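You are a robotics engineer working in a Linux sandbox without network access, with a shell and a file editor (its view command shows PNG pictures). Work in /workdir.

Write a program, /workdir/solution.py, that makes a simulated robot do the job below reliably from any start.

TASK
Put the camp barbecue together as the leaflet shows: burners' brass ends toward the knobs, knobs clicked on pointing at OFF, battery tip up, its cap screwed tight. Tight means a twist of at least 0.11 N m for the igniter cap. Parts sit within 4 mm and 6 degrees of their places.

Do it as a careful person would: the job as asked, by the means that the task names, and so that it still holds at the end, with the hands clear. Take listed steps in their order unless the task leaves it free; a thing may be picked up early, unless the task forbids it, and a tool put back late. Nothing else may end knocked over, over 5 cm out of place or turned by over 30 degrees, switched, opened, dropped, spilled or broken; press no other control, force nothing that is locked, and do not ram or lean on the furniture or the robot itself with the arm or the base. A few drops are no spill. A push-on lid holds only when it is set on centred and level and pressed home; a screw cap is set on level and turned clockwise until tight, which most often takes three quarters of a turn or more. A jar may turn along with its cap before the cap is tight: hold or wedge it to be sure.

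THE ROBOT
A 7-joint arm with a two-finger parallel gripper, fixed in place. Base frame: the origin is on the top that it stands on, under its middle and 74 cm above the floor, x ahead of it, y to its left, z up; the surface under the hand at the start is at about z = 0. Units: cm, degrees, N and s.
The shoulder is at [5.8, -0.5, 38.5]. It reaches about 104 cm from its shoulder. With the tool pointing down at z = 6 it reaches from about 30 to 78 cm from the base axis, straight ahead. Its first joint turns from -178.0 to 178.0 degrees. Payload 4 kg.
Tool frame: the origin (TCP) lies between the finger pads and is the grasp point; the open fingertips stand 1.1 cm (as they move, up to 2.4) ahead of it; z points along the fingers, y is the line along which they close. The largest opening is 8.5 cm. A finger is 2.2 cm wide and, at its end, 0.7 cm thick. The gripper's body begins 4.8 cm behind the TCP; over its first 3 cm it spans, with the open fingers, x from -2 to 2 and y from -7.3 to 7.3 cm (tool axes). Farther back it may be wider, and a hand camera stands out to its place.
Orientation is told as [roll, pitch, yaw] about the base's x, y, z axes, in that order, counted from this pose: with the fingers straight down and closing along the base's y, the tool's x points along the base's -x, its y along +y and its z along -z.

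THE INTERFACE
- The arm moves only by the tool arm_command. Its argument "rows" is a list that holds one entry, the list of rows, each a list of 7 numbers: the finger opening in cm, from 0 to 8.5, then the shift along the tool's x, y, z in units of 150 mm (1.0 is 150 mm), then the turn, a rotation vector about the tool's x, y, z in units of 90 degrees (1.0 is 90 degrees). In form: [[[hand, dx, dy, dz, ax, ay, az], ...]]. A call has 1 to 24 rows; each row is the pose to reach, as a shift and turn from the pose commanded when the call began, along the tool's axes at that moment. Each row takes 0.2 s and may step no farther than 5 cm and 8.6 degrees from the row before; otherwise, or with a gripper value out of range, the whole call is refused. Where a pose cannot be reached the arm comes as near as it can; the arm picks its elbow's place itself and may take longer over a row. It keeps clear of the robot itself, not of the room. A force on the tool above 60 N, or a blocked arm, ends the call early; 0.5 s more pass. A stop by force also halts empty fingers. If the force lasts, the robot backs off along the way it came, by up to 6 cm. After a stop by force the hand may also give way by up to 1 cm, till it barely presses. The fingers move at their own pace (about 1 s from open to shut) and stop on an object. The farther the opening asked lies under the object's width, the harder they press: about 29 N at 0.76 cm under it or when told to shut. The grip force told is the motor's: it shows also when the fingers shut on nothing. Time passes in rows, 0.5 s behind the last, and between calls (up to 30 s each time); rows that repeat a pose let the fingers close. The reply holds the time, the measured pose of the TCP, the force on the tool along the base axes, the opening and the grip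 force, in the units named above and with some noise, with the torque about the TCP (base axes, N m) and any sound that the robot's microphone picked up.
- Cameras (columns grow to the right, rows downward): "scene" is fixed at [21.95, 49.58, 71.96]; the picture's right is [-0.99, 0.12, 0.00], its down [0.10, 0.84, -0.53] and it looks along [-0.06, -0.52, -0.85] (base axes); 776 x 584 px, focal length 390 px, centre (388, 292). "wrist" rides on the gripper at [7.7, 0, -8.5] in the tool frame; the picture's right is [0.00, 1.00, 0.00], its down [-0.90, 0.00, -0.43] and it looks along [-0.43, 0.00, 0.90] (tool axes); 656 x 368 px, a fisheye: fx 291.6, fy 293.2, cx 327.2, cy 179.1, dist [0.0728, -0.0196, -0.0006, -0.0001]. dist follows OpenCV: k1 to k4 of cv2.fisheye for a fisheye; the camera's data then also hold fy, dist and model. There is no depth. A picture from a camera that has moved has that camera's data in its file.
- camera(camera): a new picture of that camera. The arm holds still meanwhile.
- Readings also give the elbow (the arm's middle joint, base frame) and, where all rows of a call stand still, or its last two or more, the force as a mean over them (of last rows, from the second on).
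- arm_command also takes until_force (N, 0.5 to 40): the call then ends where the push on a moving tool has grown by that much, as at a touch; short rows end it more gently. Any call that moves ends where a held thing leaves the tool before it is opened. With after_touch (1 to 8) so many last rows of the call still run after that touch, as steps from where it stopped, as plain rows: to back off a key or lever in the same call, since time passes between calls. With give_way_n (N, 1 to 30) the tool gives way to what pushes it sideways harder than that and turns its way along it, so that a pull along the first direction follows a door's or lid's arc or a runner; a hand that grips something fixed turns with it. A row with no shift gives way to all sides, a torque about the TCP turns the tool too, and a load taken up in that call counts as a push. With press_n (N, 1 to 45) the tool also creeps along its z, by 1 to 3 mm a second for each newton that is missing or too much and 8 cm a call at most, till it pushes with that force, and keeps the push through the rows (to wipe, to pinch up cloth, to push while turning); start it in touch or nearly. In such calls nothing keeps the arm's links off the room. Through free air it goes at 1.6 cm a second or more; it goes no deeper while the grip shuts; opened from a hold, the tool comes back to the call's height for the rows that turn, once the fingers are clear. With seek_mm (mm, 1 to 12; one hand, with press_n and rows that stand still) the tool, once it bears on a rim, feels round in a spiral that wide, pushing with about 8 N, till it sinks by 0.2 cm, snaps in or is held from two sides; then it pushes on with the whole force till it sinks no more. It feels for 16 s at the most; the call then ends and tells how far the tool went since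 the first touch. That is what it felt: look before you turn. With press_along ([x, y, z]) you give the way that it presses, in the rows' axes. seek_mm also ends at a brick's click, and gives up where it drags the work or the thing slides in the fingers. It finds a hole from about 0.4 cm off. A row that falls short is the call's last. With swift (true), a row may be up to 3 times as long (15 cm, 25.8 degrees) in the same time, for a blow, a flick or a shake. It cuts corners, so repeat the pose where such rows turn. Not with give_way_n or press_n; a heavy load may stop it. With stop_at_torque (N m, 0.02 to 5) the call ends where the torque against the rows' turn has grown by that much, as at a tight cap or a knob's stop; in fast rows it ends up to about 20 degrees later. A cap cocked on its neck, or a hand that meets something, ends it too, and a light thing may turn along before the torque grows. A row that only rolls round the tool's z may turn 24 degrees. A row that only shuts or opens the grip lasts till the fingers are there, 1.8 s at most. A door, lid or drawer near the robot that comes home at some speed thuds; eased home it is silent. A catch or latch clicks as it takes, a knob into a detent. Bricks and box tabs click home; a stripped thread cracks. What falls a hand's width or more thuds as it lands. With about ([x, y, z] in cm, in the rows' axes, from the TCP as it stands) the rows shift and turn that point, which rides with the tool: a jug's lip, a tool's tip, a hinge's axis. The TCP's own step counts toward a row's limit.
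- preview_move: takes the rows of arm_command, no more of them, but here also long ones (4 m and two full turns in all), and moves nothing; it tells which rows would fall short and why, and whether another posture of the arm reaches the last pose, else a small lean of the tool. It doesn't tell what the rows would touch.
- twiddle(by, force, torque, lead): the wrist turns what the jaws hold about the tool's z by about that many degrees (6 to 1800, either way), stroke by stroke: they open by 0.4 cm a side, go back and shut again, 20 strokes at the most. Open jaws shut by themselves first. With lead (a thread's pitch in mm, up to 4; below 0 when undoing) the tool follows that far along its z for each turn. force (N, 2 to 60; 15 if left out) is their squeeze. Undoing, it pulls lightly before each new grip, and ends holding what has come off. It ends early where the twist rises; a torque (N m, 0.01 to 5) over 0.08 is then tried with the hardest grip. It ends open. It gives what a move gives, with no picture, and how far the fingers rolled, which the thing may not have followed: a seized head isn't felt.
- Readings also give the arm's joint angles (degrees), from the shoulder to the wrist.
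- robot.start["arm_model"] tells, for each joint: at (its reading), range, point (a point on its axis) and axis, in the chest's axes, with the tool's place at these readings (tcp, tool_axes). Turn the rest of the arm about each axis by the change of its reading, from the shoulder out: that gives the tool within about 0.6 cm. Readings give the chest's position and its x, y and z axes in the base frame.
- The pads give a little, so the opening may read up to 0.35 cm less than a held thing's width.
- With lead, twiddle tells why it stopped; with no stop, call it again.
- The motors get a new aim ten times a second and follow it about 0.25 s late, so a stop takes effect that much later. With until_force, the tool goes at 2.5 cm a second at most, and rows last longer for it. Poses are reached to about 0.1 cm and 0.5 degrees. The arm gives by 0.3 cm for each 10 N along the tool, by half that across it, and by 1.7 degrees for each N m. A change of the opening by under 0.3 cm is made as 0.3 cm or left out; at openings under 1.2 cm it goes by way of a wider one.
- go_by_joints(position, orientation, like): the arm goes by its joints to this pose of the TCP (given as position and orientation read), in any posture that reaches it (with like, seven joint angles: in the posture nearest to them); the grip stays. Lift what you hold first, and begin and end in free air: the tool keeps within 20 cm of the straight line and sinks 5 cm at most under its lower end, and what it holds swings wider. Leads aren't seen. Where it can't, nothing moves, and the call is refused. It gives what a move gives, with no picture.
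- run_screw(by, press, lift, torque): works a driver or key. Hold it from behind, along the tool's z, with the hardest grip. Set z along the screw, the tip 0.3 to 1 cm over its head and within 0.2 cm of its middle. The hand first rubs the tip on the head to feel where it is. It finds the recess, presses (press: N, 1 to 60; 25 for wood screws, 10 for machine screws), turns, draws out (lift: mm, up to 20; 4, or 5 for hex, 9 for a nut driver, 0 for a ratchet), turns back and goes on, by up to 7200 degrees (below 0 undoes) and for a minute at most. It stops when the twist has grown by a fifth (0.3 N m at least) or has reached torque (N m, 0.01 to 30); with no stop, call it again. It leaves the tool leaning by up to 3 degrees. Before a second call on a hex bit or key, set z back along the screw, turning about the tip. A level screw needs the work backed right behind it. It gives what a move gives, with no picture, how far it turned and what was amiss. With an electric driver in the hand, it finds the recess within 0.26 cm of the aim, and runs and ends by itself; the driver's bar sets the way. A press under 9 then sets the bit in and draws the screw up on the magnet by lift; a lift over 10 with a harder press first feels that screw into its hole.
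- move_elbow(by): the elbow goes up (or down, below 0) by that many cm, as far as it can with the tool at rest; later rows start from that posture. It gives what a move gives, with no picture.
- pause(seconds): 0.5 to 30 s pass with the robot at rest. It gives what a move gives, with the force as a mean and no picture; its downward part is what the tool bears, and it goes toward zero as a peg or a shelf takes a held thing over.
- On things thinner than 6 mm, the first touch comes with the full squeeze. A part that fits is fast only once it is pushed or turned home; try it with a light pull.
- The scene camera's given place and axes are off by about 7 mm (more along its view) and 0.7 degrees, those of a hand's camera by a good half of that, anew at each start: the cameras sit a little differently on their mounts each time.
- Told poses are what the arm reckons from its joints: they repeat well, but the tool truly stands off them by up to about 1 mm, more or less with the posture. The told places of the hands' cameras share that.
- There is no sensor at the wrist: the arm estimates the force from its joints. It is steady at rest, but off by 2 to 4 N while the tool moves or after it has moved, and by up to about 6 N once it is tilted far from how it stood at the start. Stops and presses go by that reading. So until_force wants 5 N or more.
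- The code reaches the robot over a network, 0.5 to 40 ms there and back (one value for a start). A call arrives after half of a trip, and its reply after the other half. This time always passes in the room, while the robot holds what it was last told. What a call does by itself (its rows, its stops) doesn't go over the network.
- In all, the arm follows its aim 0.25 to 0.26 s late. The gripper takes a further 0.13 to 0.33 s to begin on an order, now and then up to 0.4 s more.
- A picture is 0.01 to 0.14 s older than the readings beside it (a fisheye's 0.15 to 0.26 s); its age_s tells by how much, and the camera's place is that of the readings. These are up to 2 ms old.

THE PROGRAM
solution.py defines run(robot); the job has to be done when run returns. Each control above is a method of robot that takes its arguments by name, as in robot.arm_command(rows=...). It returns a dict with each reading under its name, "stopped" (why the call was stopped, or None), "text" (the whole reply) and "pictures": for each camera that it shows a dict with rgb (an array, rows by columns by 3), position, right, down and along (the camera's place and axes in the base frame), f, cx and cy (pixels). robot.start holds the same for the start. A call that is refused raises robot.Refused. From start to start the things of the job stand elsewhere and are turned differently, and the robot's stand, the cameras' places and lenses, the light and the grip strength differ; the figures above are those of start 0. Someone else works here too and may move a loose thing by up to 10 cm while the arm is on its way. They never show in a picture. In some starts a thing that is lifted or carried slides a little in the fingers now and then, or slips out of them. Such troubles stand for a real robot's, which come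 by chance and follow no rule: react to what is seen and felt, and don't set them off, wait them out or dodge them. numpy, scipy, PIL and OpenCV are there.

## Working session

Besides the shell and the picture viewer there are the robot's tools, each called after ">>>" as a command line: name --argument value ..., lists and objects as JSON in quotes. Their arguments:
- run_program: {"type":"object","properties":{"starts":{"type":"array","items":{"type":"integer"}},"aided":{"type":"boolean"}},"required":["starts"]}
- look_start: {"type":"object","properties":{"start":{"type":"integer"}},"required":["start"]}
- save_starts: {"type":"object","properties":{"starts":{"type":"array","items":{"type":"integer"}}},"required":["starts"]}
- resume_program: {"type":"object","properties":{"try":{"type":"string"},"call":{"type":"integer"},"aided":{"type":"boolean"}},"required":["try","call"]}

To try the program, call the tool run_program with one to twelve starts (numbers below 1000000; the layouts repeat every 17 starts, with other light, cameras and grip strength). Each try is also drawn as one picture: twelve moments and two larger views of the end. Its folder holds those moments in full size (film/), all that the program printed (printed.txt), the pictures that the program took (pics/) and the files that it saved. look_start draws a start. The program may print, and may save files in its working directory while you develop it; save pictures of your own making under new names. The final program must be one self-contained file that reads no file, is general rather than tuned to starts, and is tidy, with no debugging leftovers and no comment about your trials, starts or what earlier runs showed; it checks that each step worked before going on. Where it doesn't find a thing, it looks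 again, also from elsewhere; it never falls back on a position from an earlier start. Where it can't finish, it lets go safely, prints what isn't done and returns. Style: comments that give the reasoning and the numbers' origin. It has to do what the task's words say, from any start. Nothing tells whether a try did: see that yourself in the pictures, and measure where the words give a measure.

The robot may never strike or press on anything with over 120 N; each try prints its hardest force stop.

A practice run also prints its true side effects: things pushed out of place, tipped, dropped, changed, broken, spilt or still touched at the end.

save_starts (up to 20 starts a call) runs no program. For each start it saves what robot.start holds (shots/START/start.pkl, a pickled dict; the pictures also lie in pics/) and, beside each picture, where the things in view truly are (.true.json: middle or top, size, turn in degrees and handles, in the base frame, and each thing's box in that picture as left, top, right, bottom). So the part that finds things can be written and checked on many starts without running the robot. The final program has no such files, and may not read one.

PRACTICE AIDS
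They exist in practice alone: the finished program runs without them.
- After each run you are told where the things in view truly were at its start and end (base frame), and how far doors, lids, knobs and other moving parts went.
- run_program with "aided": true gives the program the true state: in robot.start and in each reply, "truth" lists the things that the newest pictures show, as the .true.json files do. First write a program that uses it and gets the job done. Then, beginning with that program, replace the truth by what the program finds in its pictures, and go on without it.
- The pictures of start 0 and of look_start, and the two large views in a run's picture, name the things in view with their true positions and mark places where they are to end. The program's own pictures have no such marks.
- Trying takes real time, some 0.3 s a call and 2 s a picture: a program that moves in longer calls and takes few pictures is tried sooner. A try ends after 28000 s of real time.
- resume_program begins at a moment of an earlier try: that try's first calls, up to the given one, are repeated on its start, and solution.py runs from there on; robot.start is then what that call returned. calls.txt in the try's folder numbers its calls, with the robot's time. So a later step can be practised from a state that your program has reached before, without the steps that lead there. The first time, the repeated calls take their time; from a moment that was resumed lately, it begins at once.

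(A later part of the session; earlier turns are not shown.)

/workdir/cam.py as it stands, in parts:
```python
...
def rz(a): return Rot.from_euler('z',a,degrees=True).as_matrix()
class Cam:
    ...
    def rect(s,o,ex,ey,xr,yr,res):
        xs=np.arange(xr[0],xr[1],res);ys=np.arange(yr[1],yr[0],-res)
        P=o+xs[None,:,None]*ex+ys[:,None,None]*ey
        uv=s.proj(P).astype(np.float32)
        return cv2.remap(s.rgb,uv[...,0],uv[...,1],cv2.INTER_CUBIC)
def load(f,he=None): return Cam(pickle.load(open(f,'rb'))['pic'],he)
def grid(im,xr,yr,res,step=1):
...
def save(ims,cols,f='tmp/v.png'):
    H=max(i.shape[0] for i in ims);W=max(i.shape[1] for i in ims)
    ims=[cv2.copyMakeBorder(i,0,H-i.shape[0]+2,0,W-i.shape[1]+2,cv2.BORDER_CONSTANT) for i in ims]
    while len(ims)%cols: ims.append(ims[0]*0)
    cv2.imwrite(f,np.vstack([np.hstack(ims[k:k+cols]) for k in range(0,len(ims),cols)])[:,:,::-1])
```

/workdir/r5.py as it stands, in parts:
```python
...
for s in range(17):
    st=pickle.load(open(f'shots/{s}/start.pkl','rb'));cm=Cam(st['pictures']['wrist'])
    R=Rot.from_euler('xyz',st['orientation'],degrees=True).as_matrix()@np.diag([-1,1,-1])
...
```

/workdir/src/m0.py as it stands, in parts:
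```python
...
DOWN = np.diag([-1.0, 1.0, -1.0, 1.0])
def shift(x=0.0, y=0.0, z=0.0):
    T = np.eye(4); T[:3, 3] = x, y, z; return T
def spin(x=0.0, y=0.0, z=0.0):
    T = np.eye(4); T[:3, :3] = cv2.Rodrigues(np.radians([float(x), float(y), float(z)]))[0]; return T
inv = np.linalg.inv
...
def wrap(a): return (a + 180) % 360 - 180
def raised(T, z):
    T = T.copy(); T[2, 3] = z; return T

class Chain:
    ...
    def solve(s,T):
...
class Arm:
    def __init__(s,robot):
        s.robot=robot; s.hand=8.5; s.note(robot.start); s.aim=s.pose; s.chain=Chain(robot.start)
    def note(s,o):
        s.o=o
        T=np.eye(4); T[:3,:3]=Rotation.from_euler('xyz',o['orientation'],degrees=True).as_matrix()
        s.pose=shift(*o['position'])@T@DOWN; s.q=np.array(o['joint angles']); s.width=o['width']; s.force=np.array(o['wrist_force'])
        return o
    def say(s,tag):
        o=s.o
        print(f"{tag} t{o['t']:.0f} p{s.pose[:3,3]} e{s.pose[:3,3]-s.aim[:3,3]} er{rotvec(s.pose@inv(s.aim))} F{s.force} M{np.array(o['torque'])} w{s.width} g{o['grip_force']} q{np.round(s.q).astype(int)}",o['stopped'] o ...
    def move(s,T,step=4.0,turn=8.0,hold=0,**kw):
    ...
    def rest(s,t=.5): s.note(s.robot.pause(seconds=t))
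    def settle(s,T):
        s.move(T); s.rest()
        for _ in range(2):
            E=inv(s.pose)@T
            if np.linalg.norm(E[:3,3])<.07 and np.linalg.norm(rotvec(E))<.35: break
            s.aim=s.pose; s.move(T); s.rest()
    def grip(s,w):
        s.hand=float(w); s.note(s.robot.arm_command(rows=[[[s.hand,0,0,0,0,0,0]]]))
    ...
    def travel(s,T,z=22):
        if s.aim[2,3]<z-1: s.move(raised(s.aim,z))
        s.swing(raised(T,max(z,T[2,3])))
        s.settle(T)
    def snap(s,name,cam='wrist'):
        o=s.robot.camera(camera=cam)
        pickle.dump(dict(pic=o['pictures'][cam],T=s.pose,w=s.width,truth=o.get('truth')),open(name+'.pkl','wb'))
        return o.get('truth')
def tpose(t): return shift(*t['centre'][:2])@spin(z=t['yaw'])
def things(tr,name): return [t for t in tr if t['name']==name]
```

View /workdir/tmp/v.png

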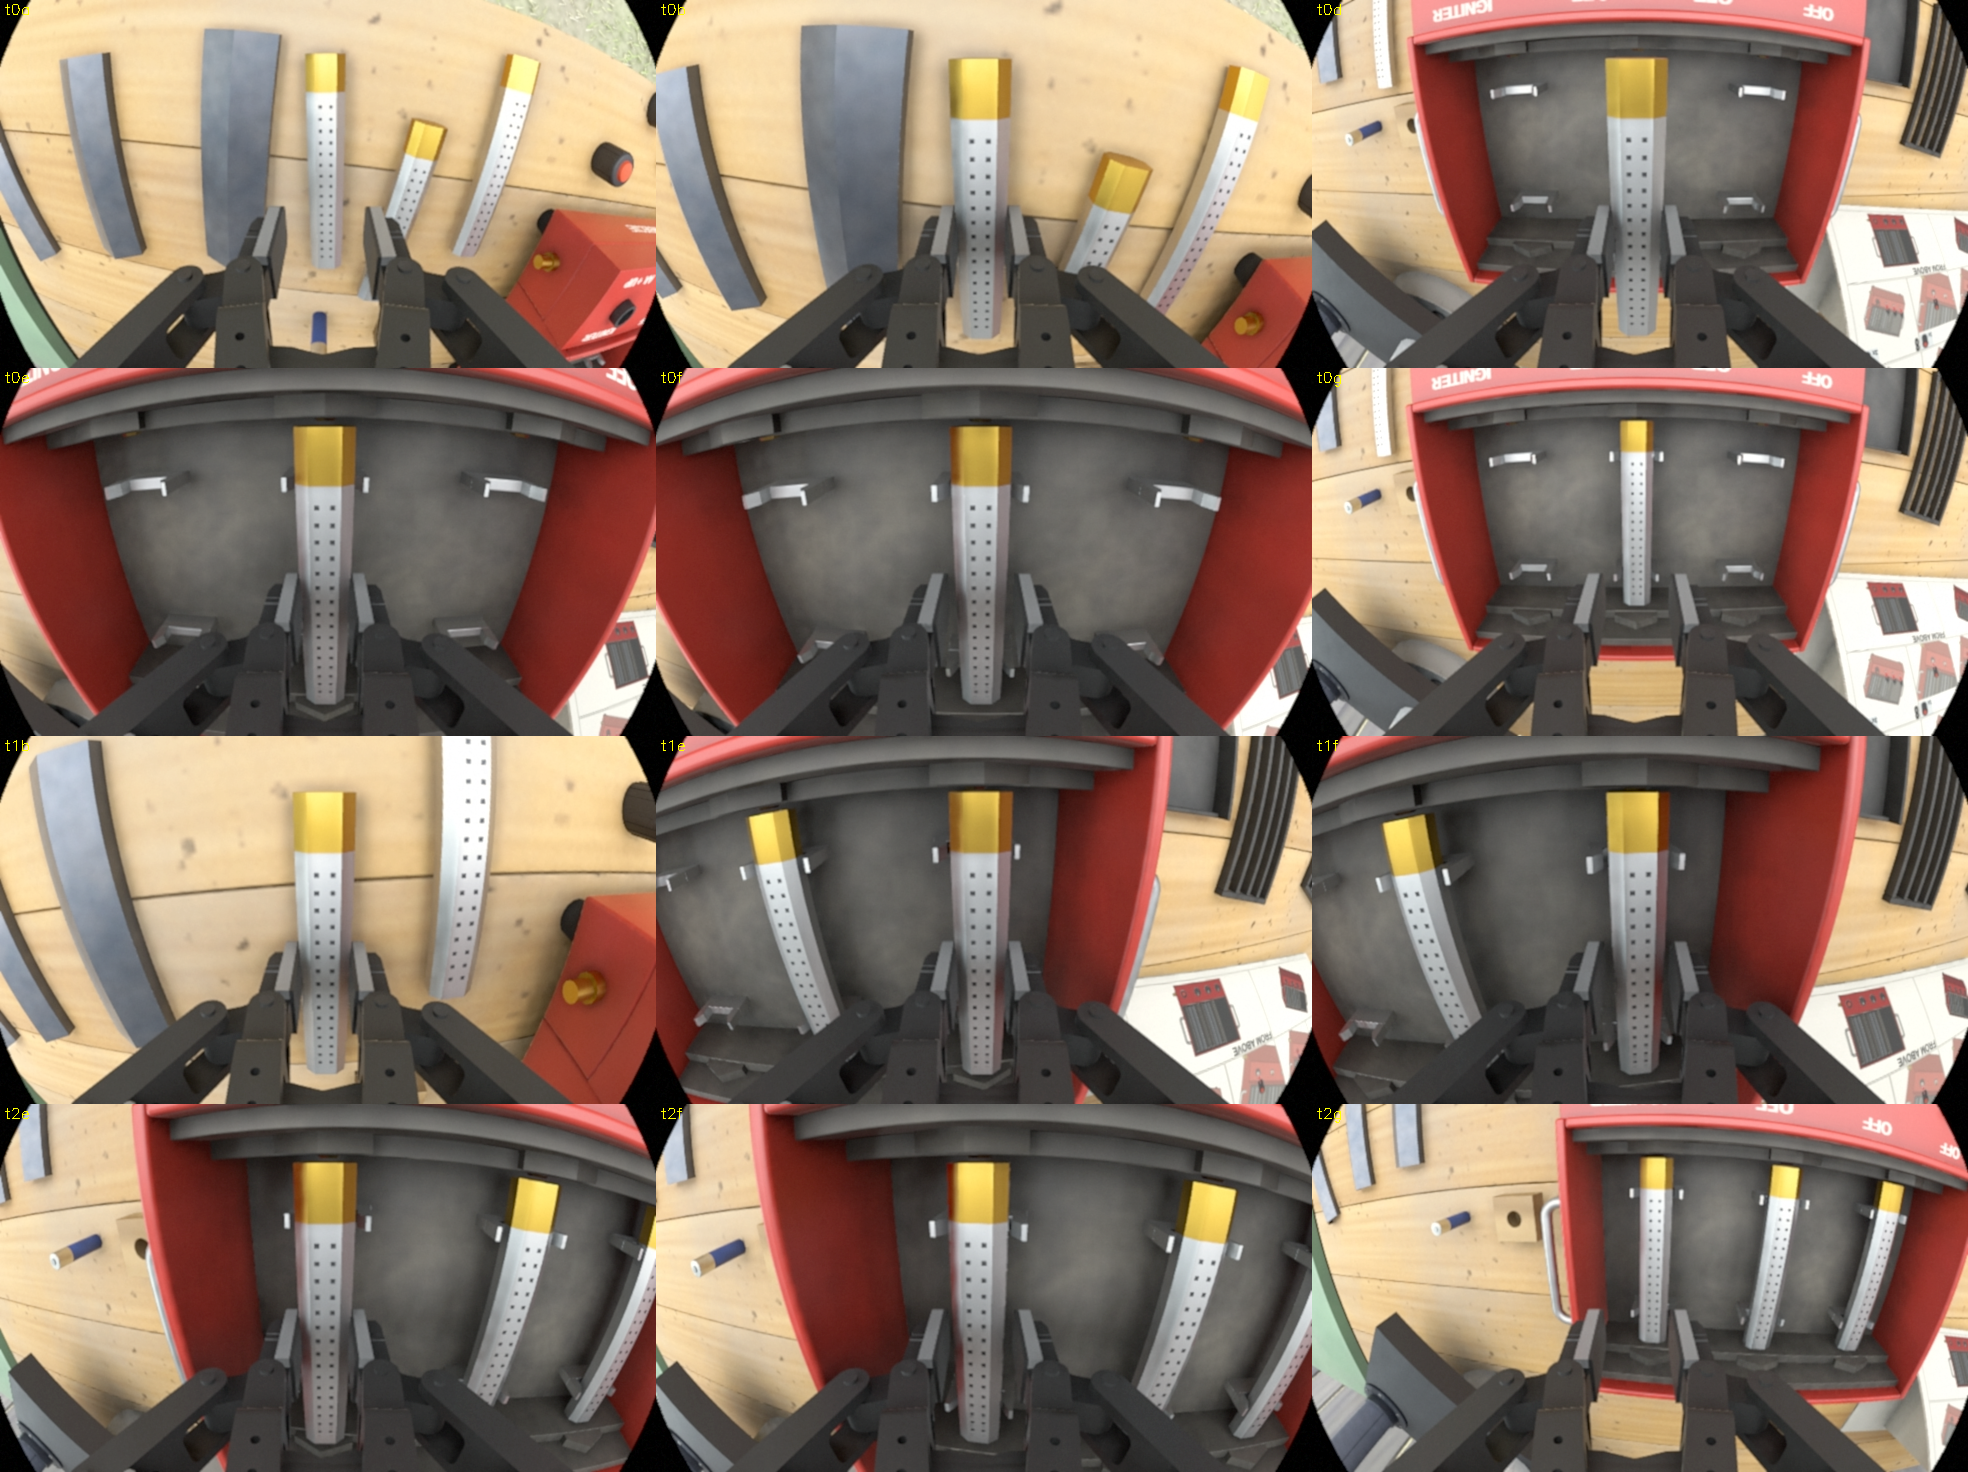

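```bash
cd /workdir && cat > tmp/l.py <<'EOF'
import json,numpy as np,glob
from cam import rz
for s in range(17):
    th={}
    L=[]
    for f in glob.glob(f'shots/{s}/pics/*.true.json'):
        for t in json.load(open(f))['things']:
            k=(t['name'],tuple(t['centre']))
            if k not in th: th[k]=t; L.append(t)
    b=[t for t in L if t['name']=='camp barbecue'][0]; R=rz(b['yaw']); c=np.array(b['centre'])+R@[0,3.6,0]
    def f(n): return ' '.join('(%.1f %.1f %d)'%(*(R.T@(t['centre']-c))[:2],(t['yaw']-b['yaw']+180)%360-180) for t in L if t['name']==n)
    print(s,c[:2].round(1),b['yaw'],'P',f('griddle plate'),'G',f('grill grate'),'B',f('igniter battery'),'blk',f('battery block'))
    print('      T',f('burner tube'),'K',f('gas knob'),'C',f('igniter cap'))
EOF
python tmp/l.py 2>&1 || PYTHONPATH=. python tmp/l.py
```

```text
0 [43.8 -9.1] 136.0 P (-23.9 -16.5 -1) G (-34.7 -8.2 -7) (-51.5 -6.3 119) B (28.5 -2.4 -59) blk (22.8 -3.9 -1)
      T (25.4 -16.3 -5) (25.8 -28.9 87) (29.9 -18.0 -1) K (-12.8 -24.5 15) (-2.9 -23.9 -15) (3.8 -25.1 13) C (13.1 -24.6 -70)
1 [46.5 -6.1] 132.0 P (-24.0 -17.2 3) G (-35.2 -19.0 6) (-49.6 -21.3 -172) B (19.9 -3.9 78) blk 
      T (21.6 -15.1 10) (26.9 -17.1 2) (31.6 -12.8 -1) K (-10.5 -27.7 -165) (-2.0 -26.6 -1) (10.9 -21.2 -159) C (9.6 -28.9 27)
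2 [45.7 -7. ] 133.0 P (-24.4 -12.7 -1) G (-37.5 -12.7 6) (-55.9 -5.2 72) B (19.8 7.7 -21) blk 
      T (21.6 -15.8 8) (26.4 -13.7 1) (30.3 -16.7 1) K (-14.8 -23.2 -58) (-3.9 -22.3 158) (5.0 -21.1 162) C (11.1 -22.7 -102)
3 [44.6 -0.7] 135.0 P (-23.3 -9.7 -3) G (-40.2 -7.9 -1) (-56.0 -15.1 -154) B (20.7 4.8 44) blk 
      T (20.9 -14.3 -2) (25.7 -16.0 -1) (31.2 -11.7 10) K (-13.2 -22.0 17) (-2.3 -24.3 -117) (4.7 -20.4 -5) C (14.4 -20.1 -11)
4 [44.6 -0.7] 135.0 P (-24.0 -15.6 0) G (-36.6 -8.2 172) (-57.5 -7.2 158) B (30.3 -1.9 169) blk (22.5 -2.0 0)
      T (20.1 -18.9 1) (26.0 -13.5 -4) (31.5 -16.7 7) K (-13.1 -20.9 -33) (-3.7 -23.0 106) (2.0 -26.9 -7) C (8.2 -20.9 155)
5 [37.  -8.5] 134.0 P (-23.9 -18.4 7) G (-36.9 -16.6 10) (-57.5 -12.9 49) B (22.0 10.6 -75) blk (22.8 -2.5 1)
      T (20.8 -18.5 -3) (25.9 -17.4 -2) (31.1 -15.7 5) K (-12.1 -24.6 36) (1.0 -24.7 -45) (8.7 -24.5 -102) C (14.0 -26.2 -180)
6 [43.  -2.2] 133.0 P (-23.0 -17.0 2) G (-35.1 -14.1 177) (-52.1 -20.9 102) B (21.4 2.8 -128) blk 
      T (21.5 -18.1 1) (26.5 -18.3 2) (32.0 -15.7 -7) K (-7.7 -27.7 -55) (-1.5 -22.5 88) (3.9 -24.8 -3) C (9.7 -25.9 90)
7 [43.6 -9.3] 136.0 P (-24.4 -8.9 3) G (-38.3 -15.7 -3) (-51.7 -10.7 14) B (24.3 2.5 19) blk (22.8 -4.2 -1)
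      T (22.7 -15.9 5) (32.3 -28.3 81) (29.8 -9.3 167) K (-14.4 -20.6 17) (-5.3 -26.1 -33) (6.4 -23.4 44) C (15.3 -21.9 129)
8 [41.8  3.3] 133.0 P (-23.9 -10.8 -2) G (-38.7 -15.9 1) (-54.4 -13.0 38) B (27.2 2.4 -99) blk (22.7 -0.3 2)
      T (21.2 -14.3 3) (26.2 -12.7 4) (32.6 -12.2 -159) K (-12.4 -24.7 12) (-4.8 -22.1 -7) (2.7 -21.3 155) C (15.5 -23.1 -110)
9 [42.2 -3.3] 137.0 P (-24.4 -18.2 -2) G (-40.1 -11.5 -166) (-57.6 -16.0 156) B (28.7 -2.0 -32) blk 
      T (20.0 -20.2 -1) (24.6 -17.8 0) (29.9 -22.9 4) K (-13.0 -21.5 -91) (-2.7 -28.1 -67) (3.7 -24.0 30) C (13.5 -21.9 -91)
10 [ 35.  -11.3] 133.0 P (-23.5 -19.1 3) G (-36.8 -15.4 18) (-55.8 -17.6 68) B (22.1 -11.1 -99) blk 
      T (22.5 -23.0 5) (28.0 -22.5 1) (33.2 -19.1 -3) K (-5.6 -23.8 -172) (8.9 -21.2 0) (16.2 -21.1 6) C (15.3 -29.2 3)
11 [44.1 -2.2] 135.0 P (-23.2 -18.0 -1) G (-34.7 -14.3 -3) (-54.3 -11.5 -57) B (20.8 4.3 121) blk (23.2 -3.5 0)
      T (20.7 -17.0 2) (26.3 -18.2 4) (31.9 -16.0 -4) K (-10.6 -25.4 -122) (-3.2 -21.1 18) (3.3 -23.8 24) C (13.9 -20.1 -90)
12 [38.6 -7.5] 137.0 P (-24.7 -15.3 -3) G (-35.6 -13.3 -2) (-52.2 -4.8 -36) B (15.8 12.8 155) blk 
      T (21.3 -14.0 -3) (25.8 -17.6 1) (31.7 -18.6 -15) K (-15.0 -20.8 -23) (-7.1 -20.6 12) (5.9 -22.1 -91) C (0.1 -24.2 -23)
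13 [35.1 -8.8] 134.0 P (-23.8 -17.6 -4) G (-36.1 -19.3 10) (-57.5 -17.5 130) B (27.2 -3.6 13) blk 
      T (23.8 -29.5 -91) (24.2 -18.8 170) (30.5 -14.7 3) K (-12.3 -21.2 33) (-3.7 -27.1 -171) (-4.5 -21.2 179) C (8.4 -23.0 21)
14 [36.4 -8.7] 135.0 P (-23.0 -19.7 1) G (-36.7 -10.2 6) (-56.6 -19.3 70) B (14.3 13.4 62) blk (22.4 -3.5 0)
      T (20.5 -17.0 3) (25.4 -20.6 0) (32.0 -19.4 -7) K (-8.6 -21.2 121) (-0.1 -27.9 90) (5.6 -28.4 -83) C (9.8 -23.0 10)
15 [43.9 -0.8] 136.0 P (-23.6 -16.0 0) G (-35.5 -8.9 -1) (-54.6 -9.6 -133) B (15.6 16.2 47) blk 
      T (19.9 -18.7 1) (25.2 -16.8 -5) (30.3 -16.5 -5) K (-12.2 -23.5 -5) (-5.8 -22.0 -119) (1.4 -22.8 -53) C (12.0 -22.8 -38)
16 [44.3 -0.9] 133.0 P (-23.7 -18.2 -2) G (-36.6 -16.3 11) (-53.9 -12.0 -123) B (29.5 0.9 151) blk 
      T (20.9 -13.8 6) (26.4 -17.4 7) (31.4 -15.2 3) K (-13.5 -24.0 -179) (-6.8 -25.3 -15) (4.6 -22.7 -68) C (12.1 -22.7 -146)
```

```bash
cd /workdir && cat > tmp/l2.py <<'EOF'
import json,glob
from cam import *
ims=[]
for s in range(17):
    st=pickle.load(open(f'shots/{s}/start.pkl','rb'))
    L=[]
    for f in glob.glob(f'shots/{s}/pics/*.true.json'): L+=json.load(open(f))['things']
    b=[t for t in L if t['name']=='camp barbecue'][0]; R=rz(b['yaw']); c=np.array(b['centre'])+R@[0,3.6,0]; c[2]=0
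    cm=Cam(st['pictures']['scene'])
    im=cm.rect(c,R[:,0],R[:,1],(-80,20),(-35,45),.25)
    im=grid(im,(-80,20),(-35,45),.25,10)
    l=[t for t in L if t['name']=='leaflet']
    if l:
        print(s,(R.T@(l[0]['centre']-c))[:2],l[0]['yaw']-b['yaw'])
    cv2.putText(im,str(s),(20,40),0,.8,(255,0,0),2)
    ims.append(im)
save(ims,5)
EOF
PYTHONPATH=. python tmp/l2.py
```

```text
Traceback (most recent call last):
  File "/workdir/tmp/l2.py", line 2, in <module>
    from cam import *
  File "/workdir/cam.py", line 1, in <module>
    import numpy as np, cv2, pickle, glob
ModuleNotFoundError: No module named 'cv2'
```

View /workdir/tmp/v.png

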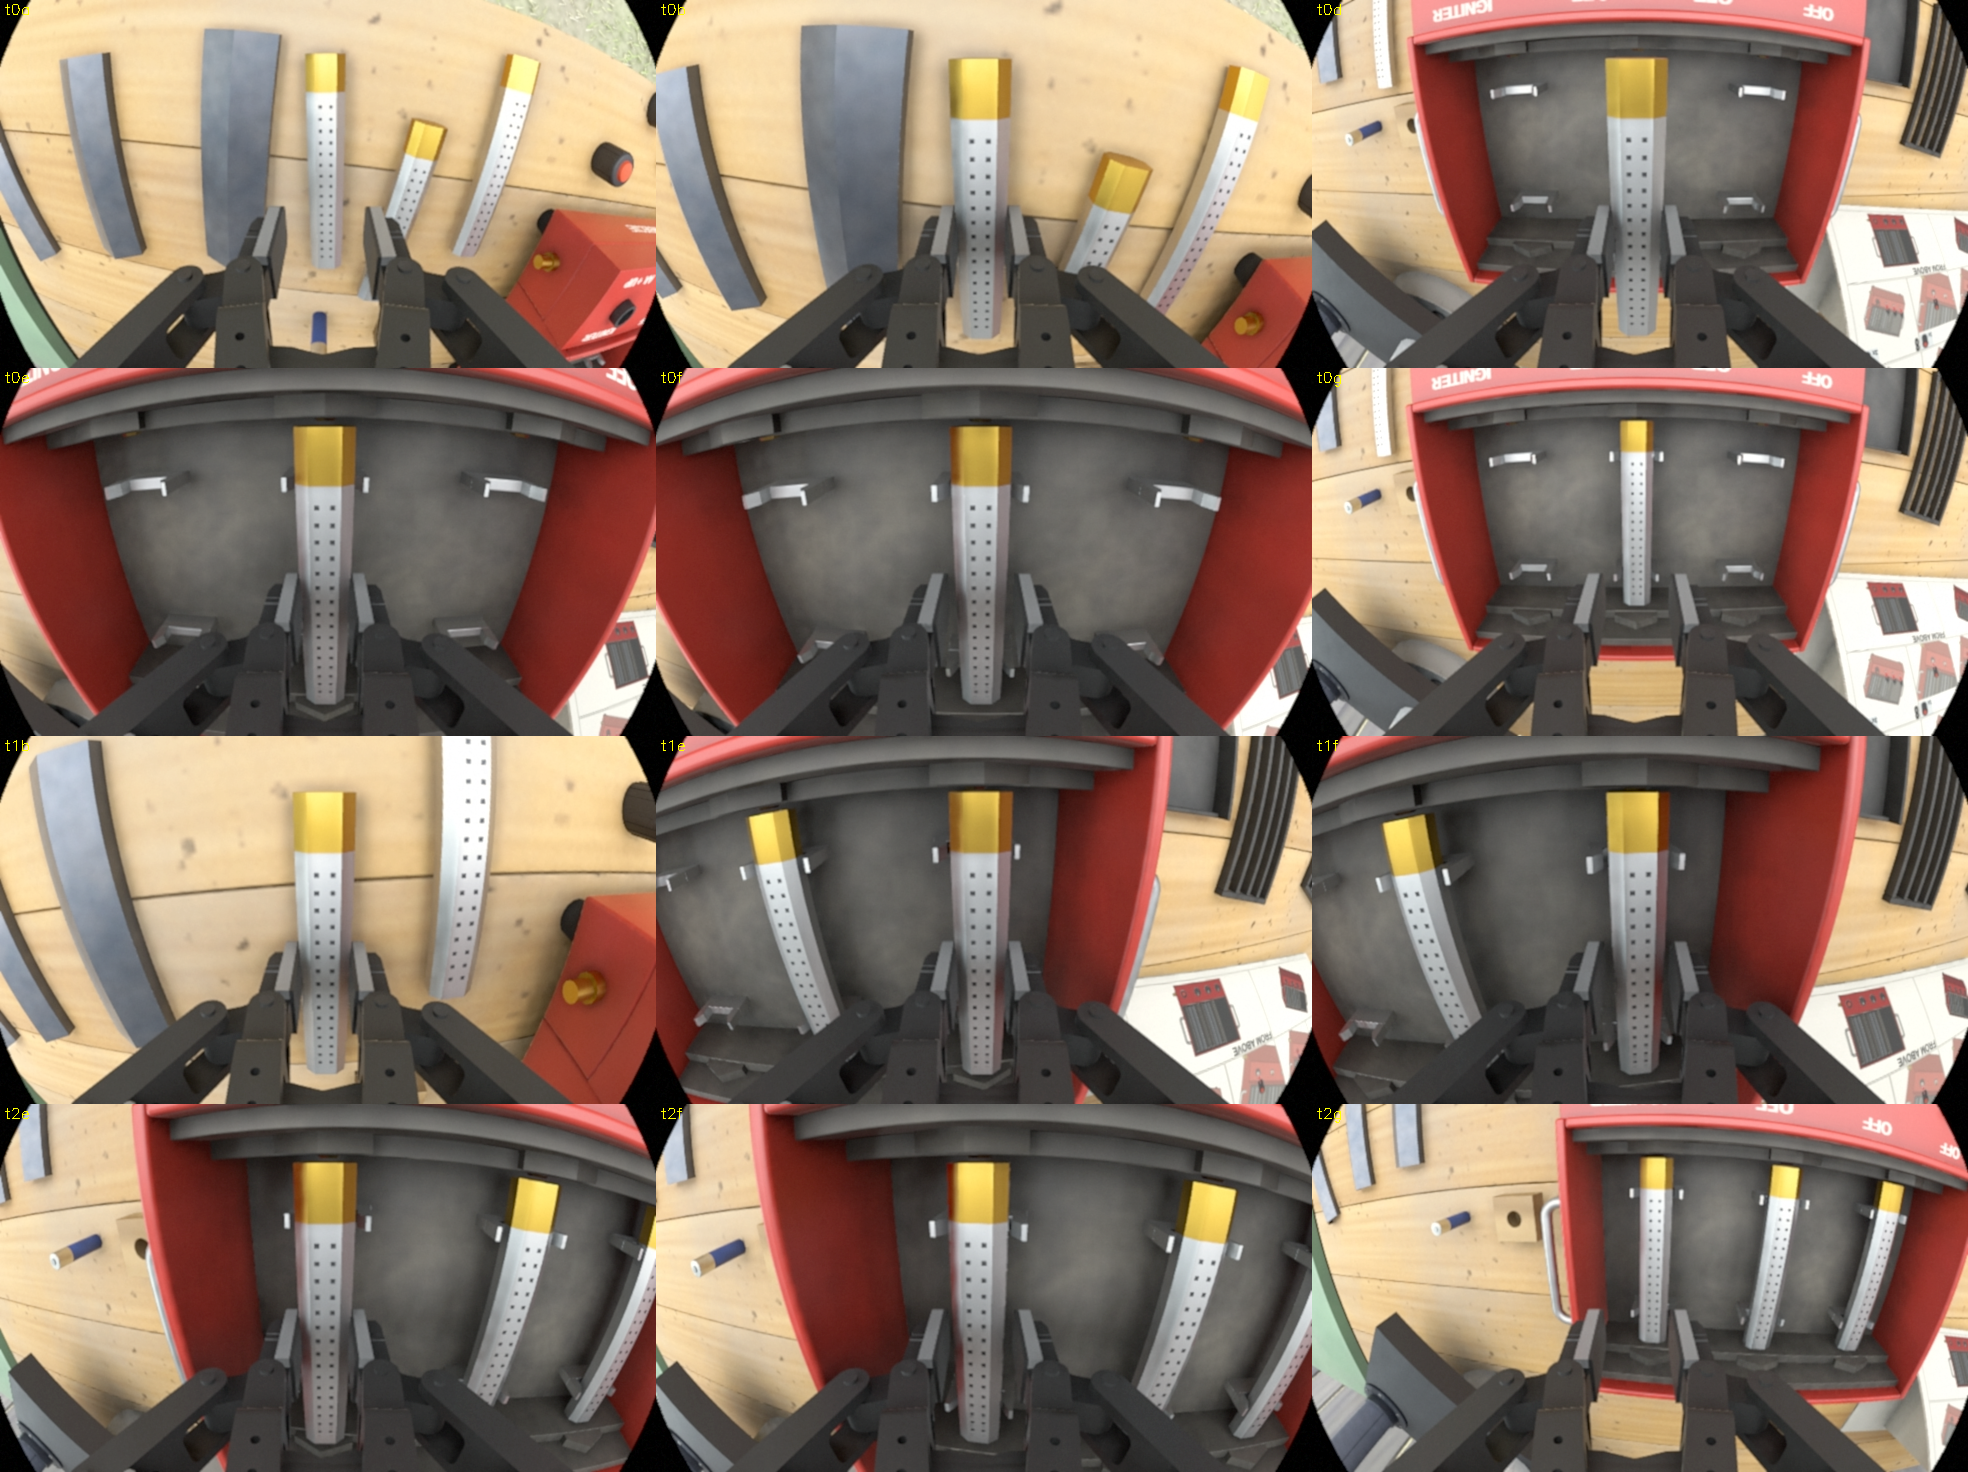

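```bash
cd /workdir && echo $PYTHONPATH; cp tmp/l2.py l2.py && python l2.py
```

```text
1 [-45.896   7.448] 1.0
3 [-35.567  22.351] 3.0
6 [-42.327  15.087] 11.0
9 [-40.518  11.258] 3.0
10 [-42.729  10.403] 7.0
13 [-44.919  13.226] 1.0
16 [-42.653  14.297] 5.0
```

View /workdir/tmp/v.png

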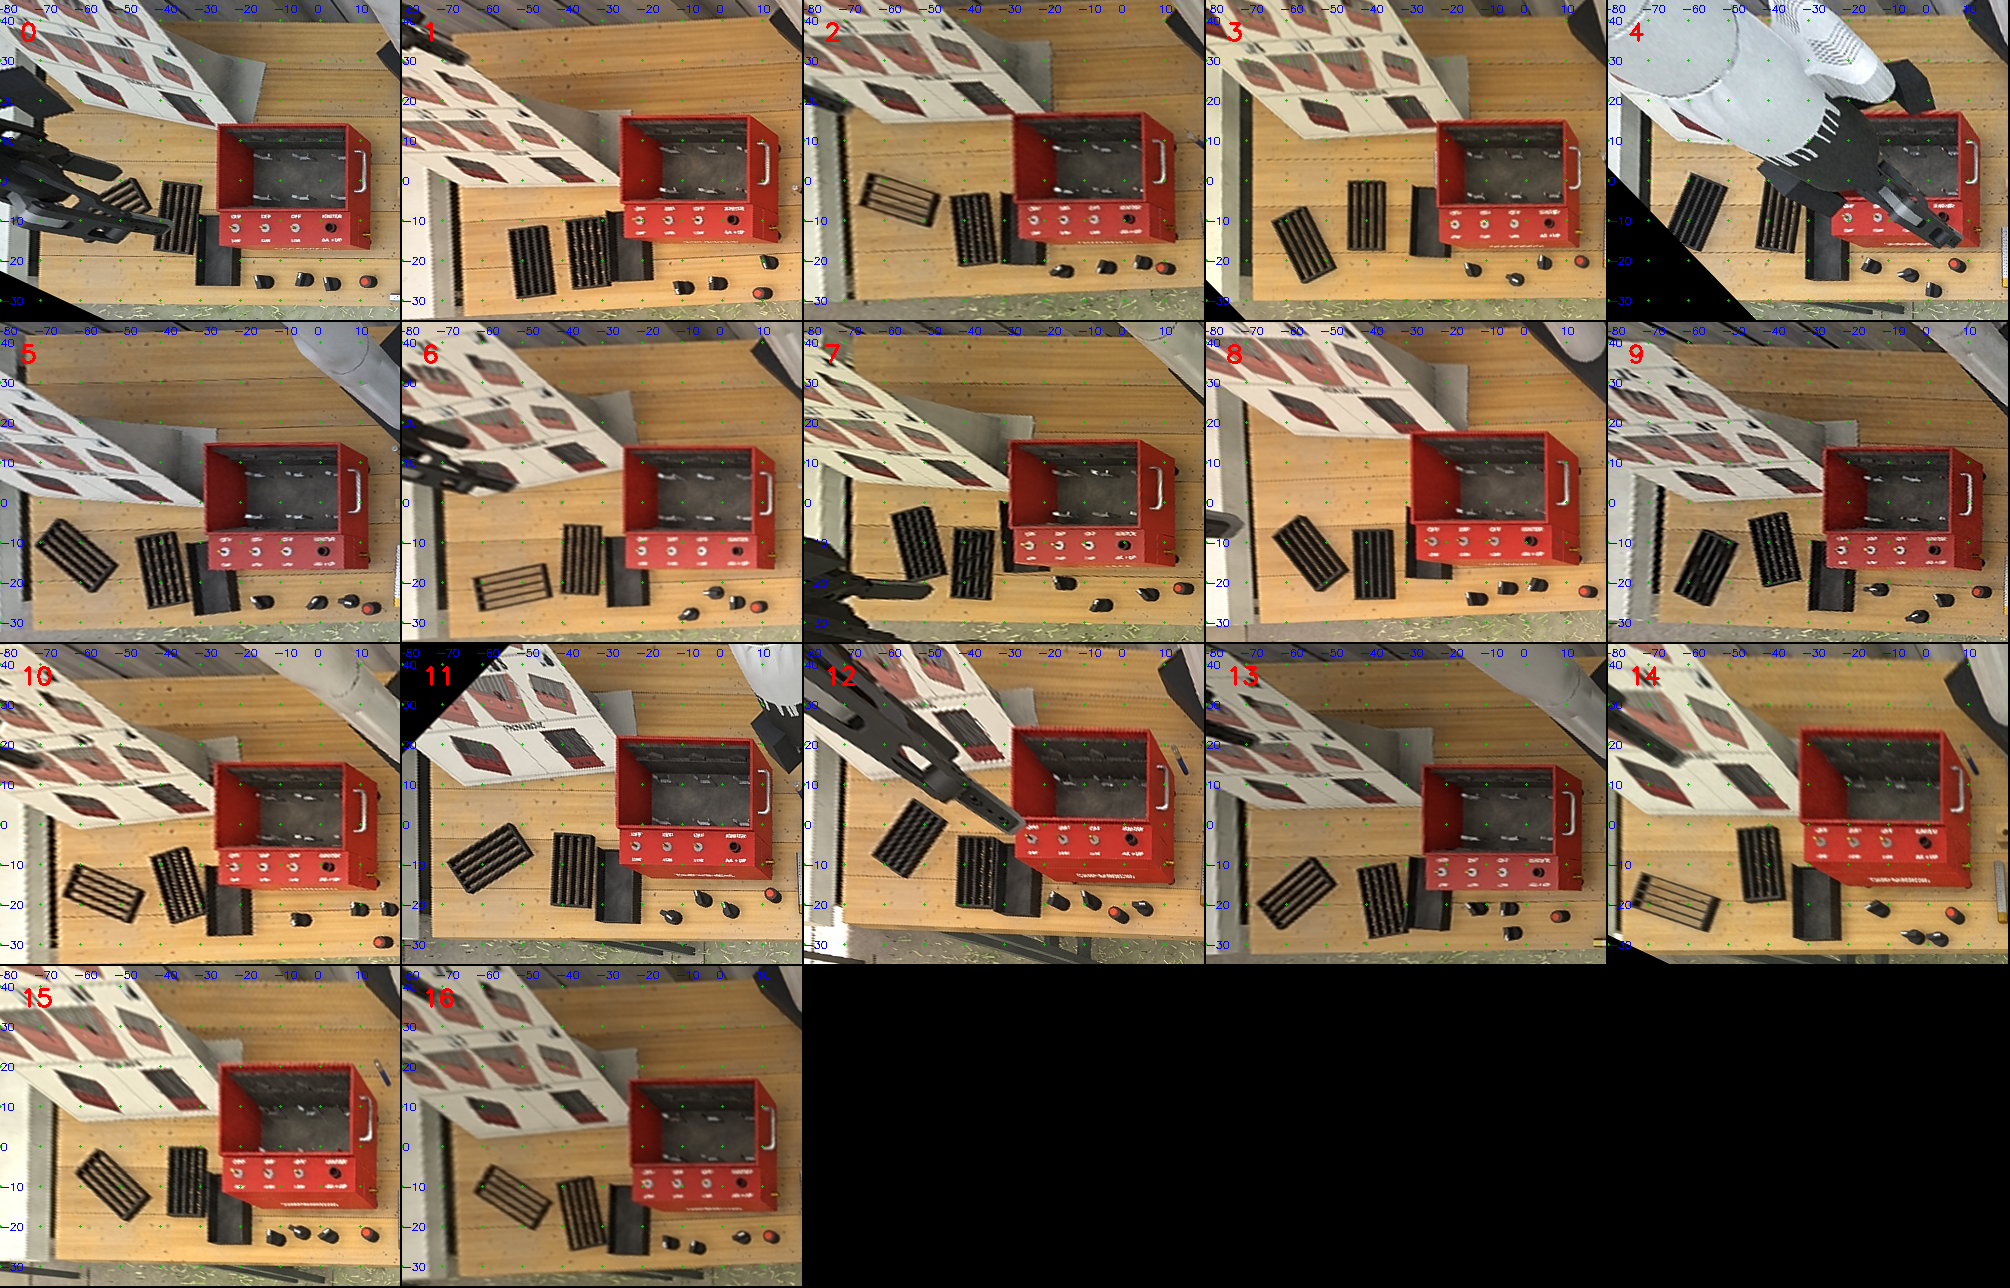

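```bash
cd /workdir/src && tail -3 ../runs/009_start4/calls.txt && python - <<'EOF'
import re
s=open('m0.py').read()
s=s.replace("""o['stopped'] or '', [ (k,v) for k,v in o.items() if k not in ('stopped',""","""(o['stopped'] or '')[:70], [ (k,v) for k,v in o.items() if not k.startswith('stopped') and k not in ('mean force',""")
s=s.replace("s.robot=robot; s.hand=8.5; s.note(robot.start);","s.robot=robot; s.note(robot.pause(seconds=.5)); s.hand=min(8.5,s.width) if s.o['grip_force']<5 else 0.;")
s=s.replace("s.chain=Chain(robot.start)","s.chain=Chain(pickle.load(open('/workdir/shots/%d/start.pkl'%START,'rb')) if 'arm_model' not in robot.start else robot.start)")
s=s.replace("def tpose","""def truth0():
    import json,glob
    L={}
    for f in sorted(glob.glob('/workdir/shots/%d/pics/*.true.json'%START)):
        for t in json.load(open(f))['things']: L[(t['name'],tuple(t['centre']))]=t
    return list(L.values())
def tell(tr,name,B):
    for u in things(tr,name): print('   ',name,(inv(B)@np.r_[u['centre'],1])[:3],u['yaw'],u['tilt'],u['foot_top_z'])
def tpose""")
open('m0.py','w').write(s)
EOF
cat > e2.py <<'EOF'
START=4
def put(a,B,P,S,Gs,opening,release,name,tag,hover=17):
    for G in Gs:
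        if all(a.chain.solve(T) is not None for T in (P@G,S@G,raised(P@G,22))): break
    else: print('no grasp'); return
    goal=S@G
    a.grip(opening)
    a.travel(shift(z=6)@P@G); a.snap(f'{tag}a')
    a.settle(shift(z=2.5)@P@G); a.move(P@G,step=.5,until_force=8); a.say('down')
    a.grip(0); a.say('shut'); a.snap(f'{tag}b')
    a.move(shift(z=6)@P@G,step=2); a.rest(); a.say('lift'); tell(a.snap(f'{tag}c'),name,B)
    a.travel(raised(goal,hover)); a.say('hover'); a.snap(f'{tag}d')
    a.settle(shift(z=2)@goal); tell(a.snap(f'{tag}e'),name,B)
    a.move(shift(z=-.8)@goal,step=.2,until_force=6); a.rest(); a.say('rest')
    print('goal',goal[:3,3])
    a.grip(release); a.snap(f'{tag}f')
    a.move(raised(a.aim,20),step=2); tell(a.snap(f'{tag}g'),name,B)
def run(robot):
    a=Arm(robot); tr=truth0()
    B=tpose(things(tr,'camp barbecue')[0])@shift(y=3.6)
    for n,(t,x) in enumerate(zip(things(tr,'flame guard')[::-1],(0,-9,9))):
        P=tpose(t)
        if abs(wrap(t['yaw']-135))>90: P=P@spin(z=180)
        put(a,B,P,B@shift(x,0,6.65)@spin(y=-np.sign(x)*5),[shift(z=2.4)@spin(z=f)@DOWN for f in (90,-90)],5.6,5.2,'flame guard',f'g{n}')
    P=tpose(things(tr,'griddle plate')[0])
    put(a,B,P,B@shift(-9,0,9.25),[shift(x=-4.2,z=1.25)@spin(z=90)@spin(y=-p)@shift(z=2.4)@DOWN for p in (0,5,10,15,20)],1.8,1.4,'griddle plate','p')
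    P=tpose(things(tr,'grill grate')[0])@spin(z=180)
    put(a,B,P,B@shift(0,0,9.25),[shift(z=.3)@spin(z=90)@spin(y=-p)@shift(z=2.2)@DOWN for p in (0,5,10,15,20,25)],5.45,5.35,'grill grate','r')
EOF
cat m0.py e2.py > ../solution.py
```

```text
78 87.2 s camera
79 88.7 s arm_command
80 88.8 s camera
```

>>> resume_program --try "009_start4" --call 80 --aided true

```text
start 4: the program ran to its end; ended at 235 s after 129 calls; force stops 0; side effects: none; picture: runs/010_start4/film.png
truly, at the start (base frame, cm): camp barbecue middle [47.1, 1.8, 5.5], turned 135.0 degrees; burner tube middle [43.7, 26.8, 0.8], turned 136.0 degrees; burner tube middle [35.7, 27.2, 0.8], turned 131.0 degrees; burner tube middle [34.1, 33.3, 0.8], turned 142.0 degrees; flame guard middle [29.8, 37.5, 1.1], turned 134.0 degrees; flame guard middle [20.8, 44.5, 1.1], turned 138.0 degrees; flame guard middle [7.7, 51.7, 1.1], turned -26.0 degrees; griddle plate middle [72.5, -6.7, 1.1], turned 135.0 degrees; grill grate middle [76.2, -20.8, 0.6], turned -53.0 degrees; grill grate middle [90.3, -36.3, 0.6], turned -67.0 degrees; igniter battery middle [24.5, 22.0, 2.5], turned -56.0 degrees; gas knob middle [68.6, 4.8, 1.4], turned 102.0 degrees; gas knob middle [63.5, 12.9, 1.4], turned -119.0 degrees; gas knob middle [62.2, 19.7, 1.4], turned 128.0 degrees; igniter cap middle [53.5, 19.8, 1.5], turned -70.0 degrees; battery block middle [30.1, 16.6, 1.1], turned 135.0 degrees
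truly, at the end (base frame, cm): camp barbecue middle [47.1, 1.8, 5.5], turned 135.0 degrees; burner tube middle [38.1, 5.6, 5.2], turned 135.0 degrees; burner tube middle [51.0, -7.1, 5.2], turned 135.0 degrees; burner tube middle [44.5, -0.8, 5.2], turned 135.0 degrees; flame guard middle [28.2, 36.0, 0.9], turned -45.0 degrees; flame guard middle [50.9, -7.0, 7.7], turned 135.0 degrees; flame guard middle [44.6, -0.7, 7.7], turned -45.0 degrees; griddle plate middle [73.2, -7.0, 1.1], turned 135.0 degrees; grill grate middle [76.2, -20.8, 0.6], turned -53.0 degrees; grill grate middle [90.3, -36.3, 0.6], turned -67.0 degrees; igniter battery middle [24.5, 22.0, 2.5], turned -56.0 degrees; gas knob middle [68.6, 4.8, 1.4], turned 102.0 degrees; gas knob middle [63.5, 12.9, 1.4], turned -119.0 degrees; gas knob middle [62.2, 19.7, 1.4], turned 128.0 degrees; igniter cap middle [53.5, 19.8, 1.5], turned -70.0 degrees; leaflet middle [60.2, -42.8, 13.3], turned 131.0 degrees
.5 0.1 0.3] M[0.02 0.12 0.05] w4.4 g40.4 q[ 57  54  -1 107   2  19 -15]  
lift t179 p[29.79 37.5   8.39] e[-0.01  0.   -0.01] er[ 0.07  0.07 -0.  ] F[ 0.8  0.4 -2.6] M[-0.12  0.14 -0.01] w4.4 g40.8 q[ 57  46  -1 107   2  26 -15]  
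    flame guard [ 37.48 -16.61   7.  ] 134.0 0 [6.0, 8.1]
    flame guard [-8.91 -0.06  7.7 ] 135.0 0 [6.6, 8.7]
    flame guard [ 0.   -0.06  7.7 ] -45.0 0 [6.6, 8.7]
hover t189 p[38.35  5.43 16.94] e[ 0.01 -0.04 -0.06] er[ 0.07  0.21 -0.  ] F[0.2 0.1 0.1] M[-0.18 -0.02 -0.08] w0.0 g34.4 q[  0  29  -7 124  -1  31  39]  
    flame guard [ 37.55 -14.42   0.9 ] -45.0 152 [-1.0, 2.9]
    flame guard [-8.91 -0.06  7.7 ] 135.0 0 [6.6, 8.7]
    flame guard [ 0.   -0.06  7.7 ] -45.0 0 [6.6, 8.7]
rest t199 p[38.34  5.5   8.41] e[0.   0.03 0.17] er[ 0.14 -0.28 -0.  ] F[ 0.6 -0.8  2.5] M[ 0.07 -0.04 -0.09] w0.0 g33.9 q[  1  42  -6 127   0  15  39]  
goal [38.34  5.47  9.04]
    flame guard [ 37.55 -14.42   0.9 ] -45.0 152 [-1.0, 2.9]
    flame guard [-8.91 -0.06  7.7 ] 135.0 0 [6.6, 8.7]
    flame guard [ 0.   -0.06  7.7 ] -45.0 0 [6.6, 8.7]
down t216 p[75.5  -9.7   3.68] e[ 0.03 -0.03  0.03] er[ 0.14 -0.14 -0.1 ] F[0.3 0.5 0.2] M[-0.12 -0.08 -0.06] w1.84 g0.1 q[-9 78 -2 35  2 67 52]  
shut t217 p[75.49 -9.69  3.69] e[ 0.02 -0.02  0.04] er[ 0.14 -0.14 -0.1 ] F[0.1 0.7 0.2] M[-0.15 -0.01 -0.04] w0.35 g37.8 q[-9 78 -2 35  2 67 52]  
  stop t218 p[75.48 -9.7   9.75] e[ 0.01 -0.03  0.1 ] er[ 0.14 -0.28 -0.1 ] F[-0.4 -0.9 -0.4] M[ 0.08 -0.1  -0.04] w0.0 g30.9 q[-9 73 -2 36  2 71 52] stopped in row 3: the held thing left the tool; the commanded pose is  
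lift t219 p[75.47 -9.7   9.72] e[-0.01  0.   -0.03] er[0.   0.14 0.  ] F[-0.6 -0.6 -0.7] M[-0.02 -0.22 -0.02] w0.0 g31.2 q[-9 73 -2 35  2 71 52]  
    griddle plate [-24.68 -15.83   1.1 ] 135.0 0 [0.0, 2.2]
hover t226 p[ 53.86 -10.05  17.  ] e[-0.03  0.03  0.  ] er[-0.28  0.   -0.1 ] F[0.1 0.2 0.2] M[-0.08 -0.07  0.  ] w0.0 g31.0 q[-12  40  -1  96   1  44  56]  
    griddle plate [-24.68 -15.83   1.1 ] 135.0 0 [0.0, 2.2]
  stop t232 p[ 53.87 -10.04  12.78] e[-0.02  0.04  0.68] er[-0.28  0.   -0.1 ] F[-0.5  0.   0.7] M[-0.12  0.1  -0.06] w0.0 g31.1 q[-12  45  -1  97   1  38  56] stopped in row 14: the force on the tool changed by as much as was ask 
rest t233 p[ 53.89 -10.05  12.78] e[ 0.02 -0.01  0.  ] er[ 0. -0. -0.] F[-0.2  0.1 -0.1] M[-0.14  0.08 -0.08] w0.0 g31.7 q[-12  45  -1  97   1  38  56]  
goal [ 53.89 -10.08  12.9 ]
    griddle plate [-24.68 -15.83   1.1 ] 135.0 0 [0.0, 2.2]
no grasp
```

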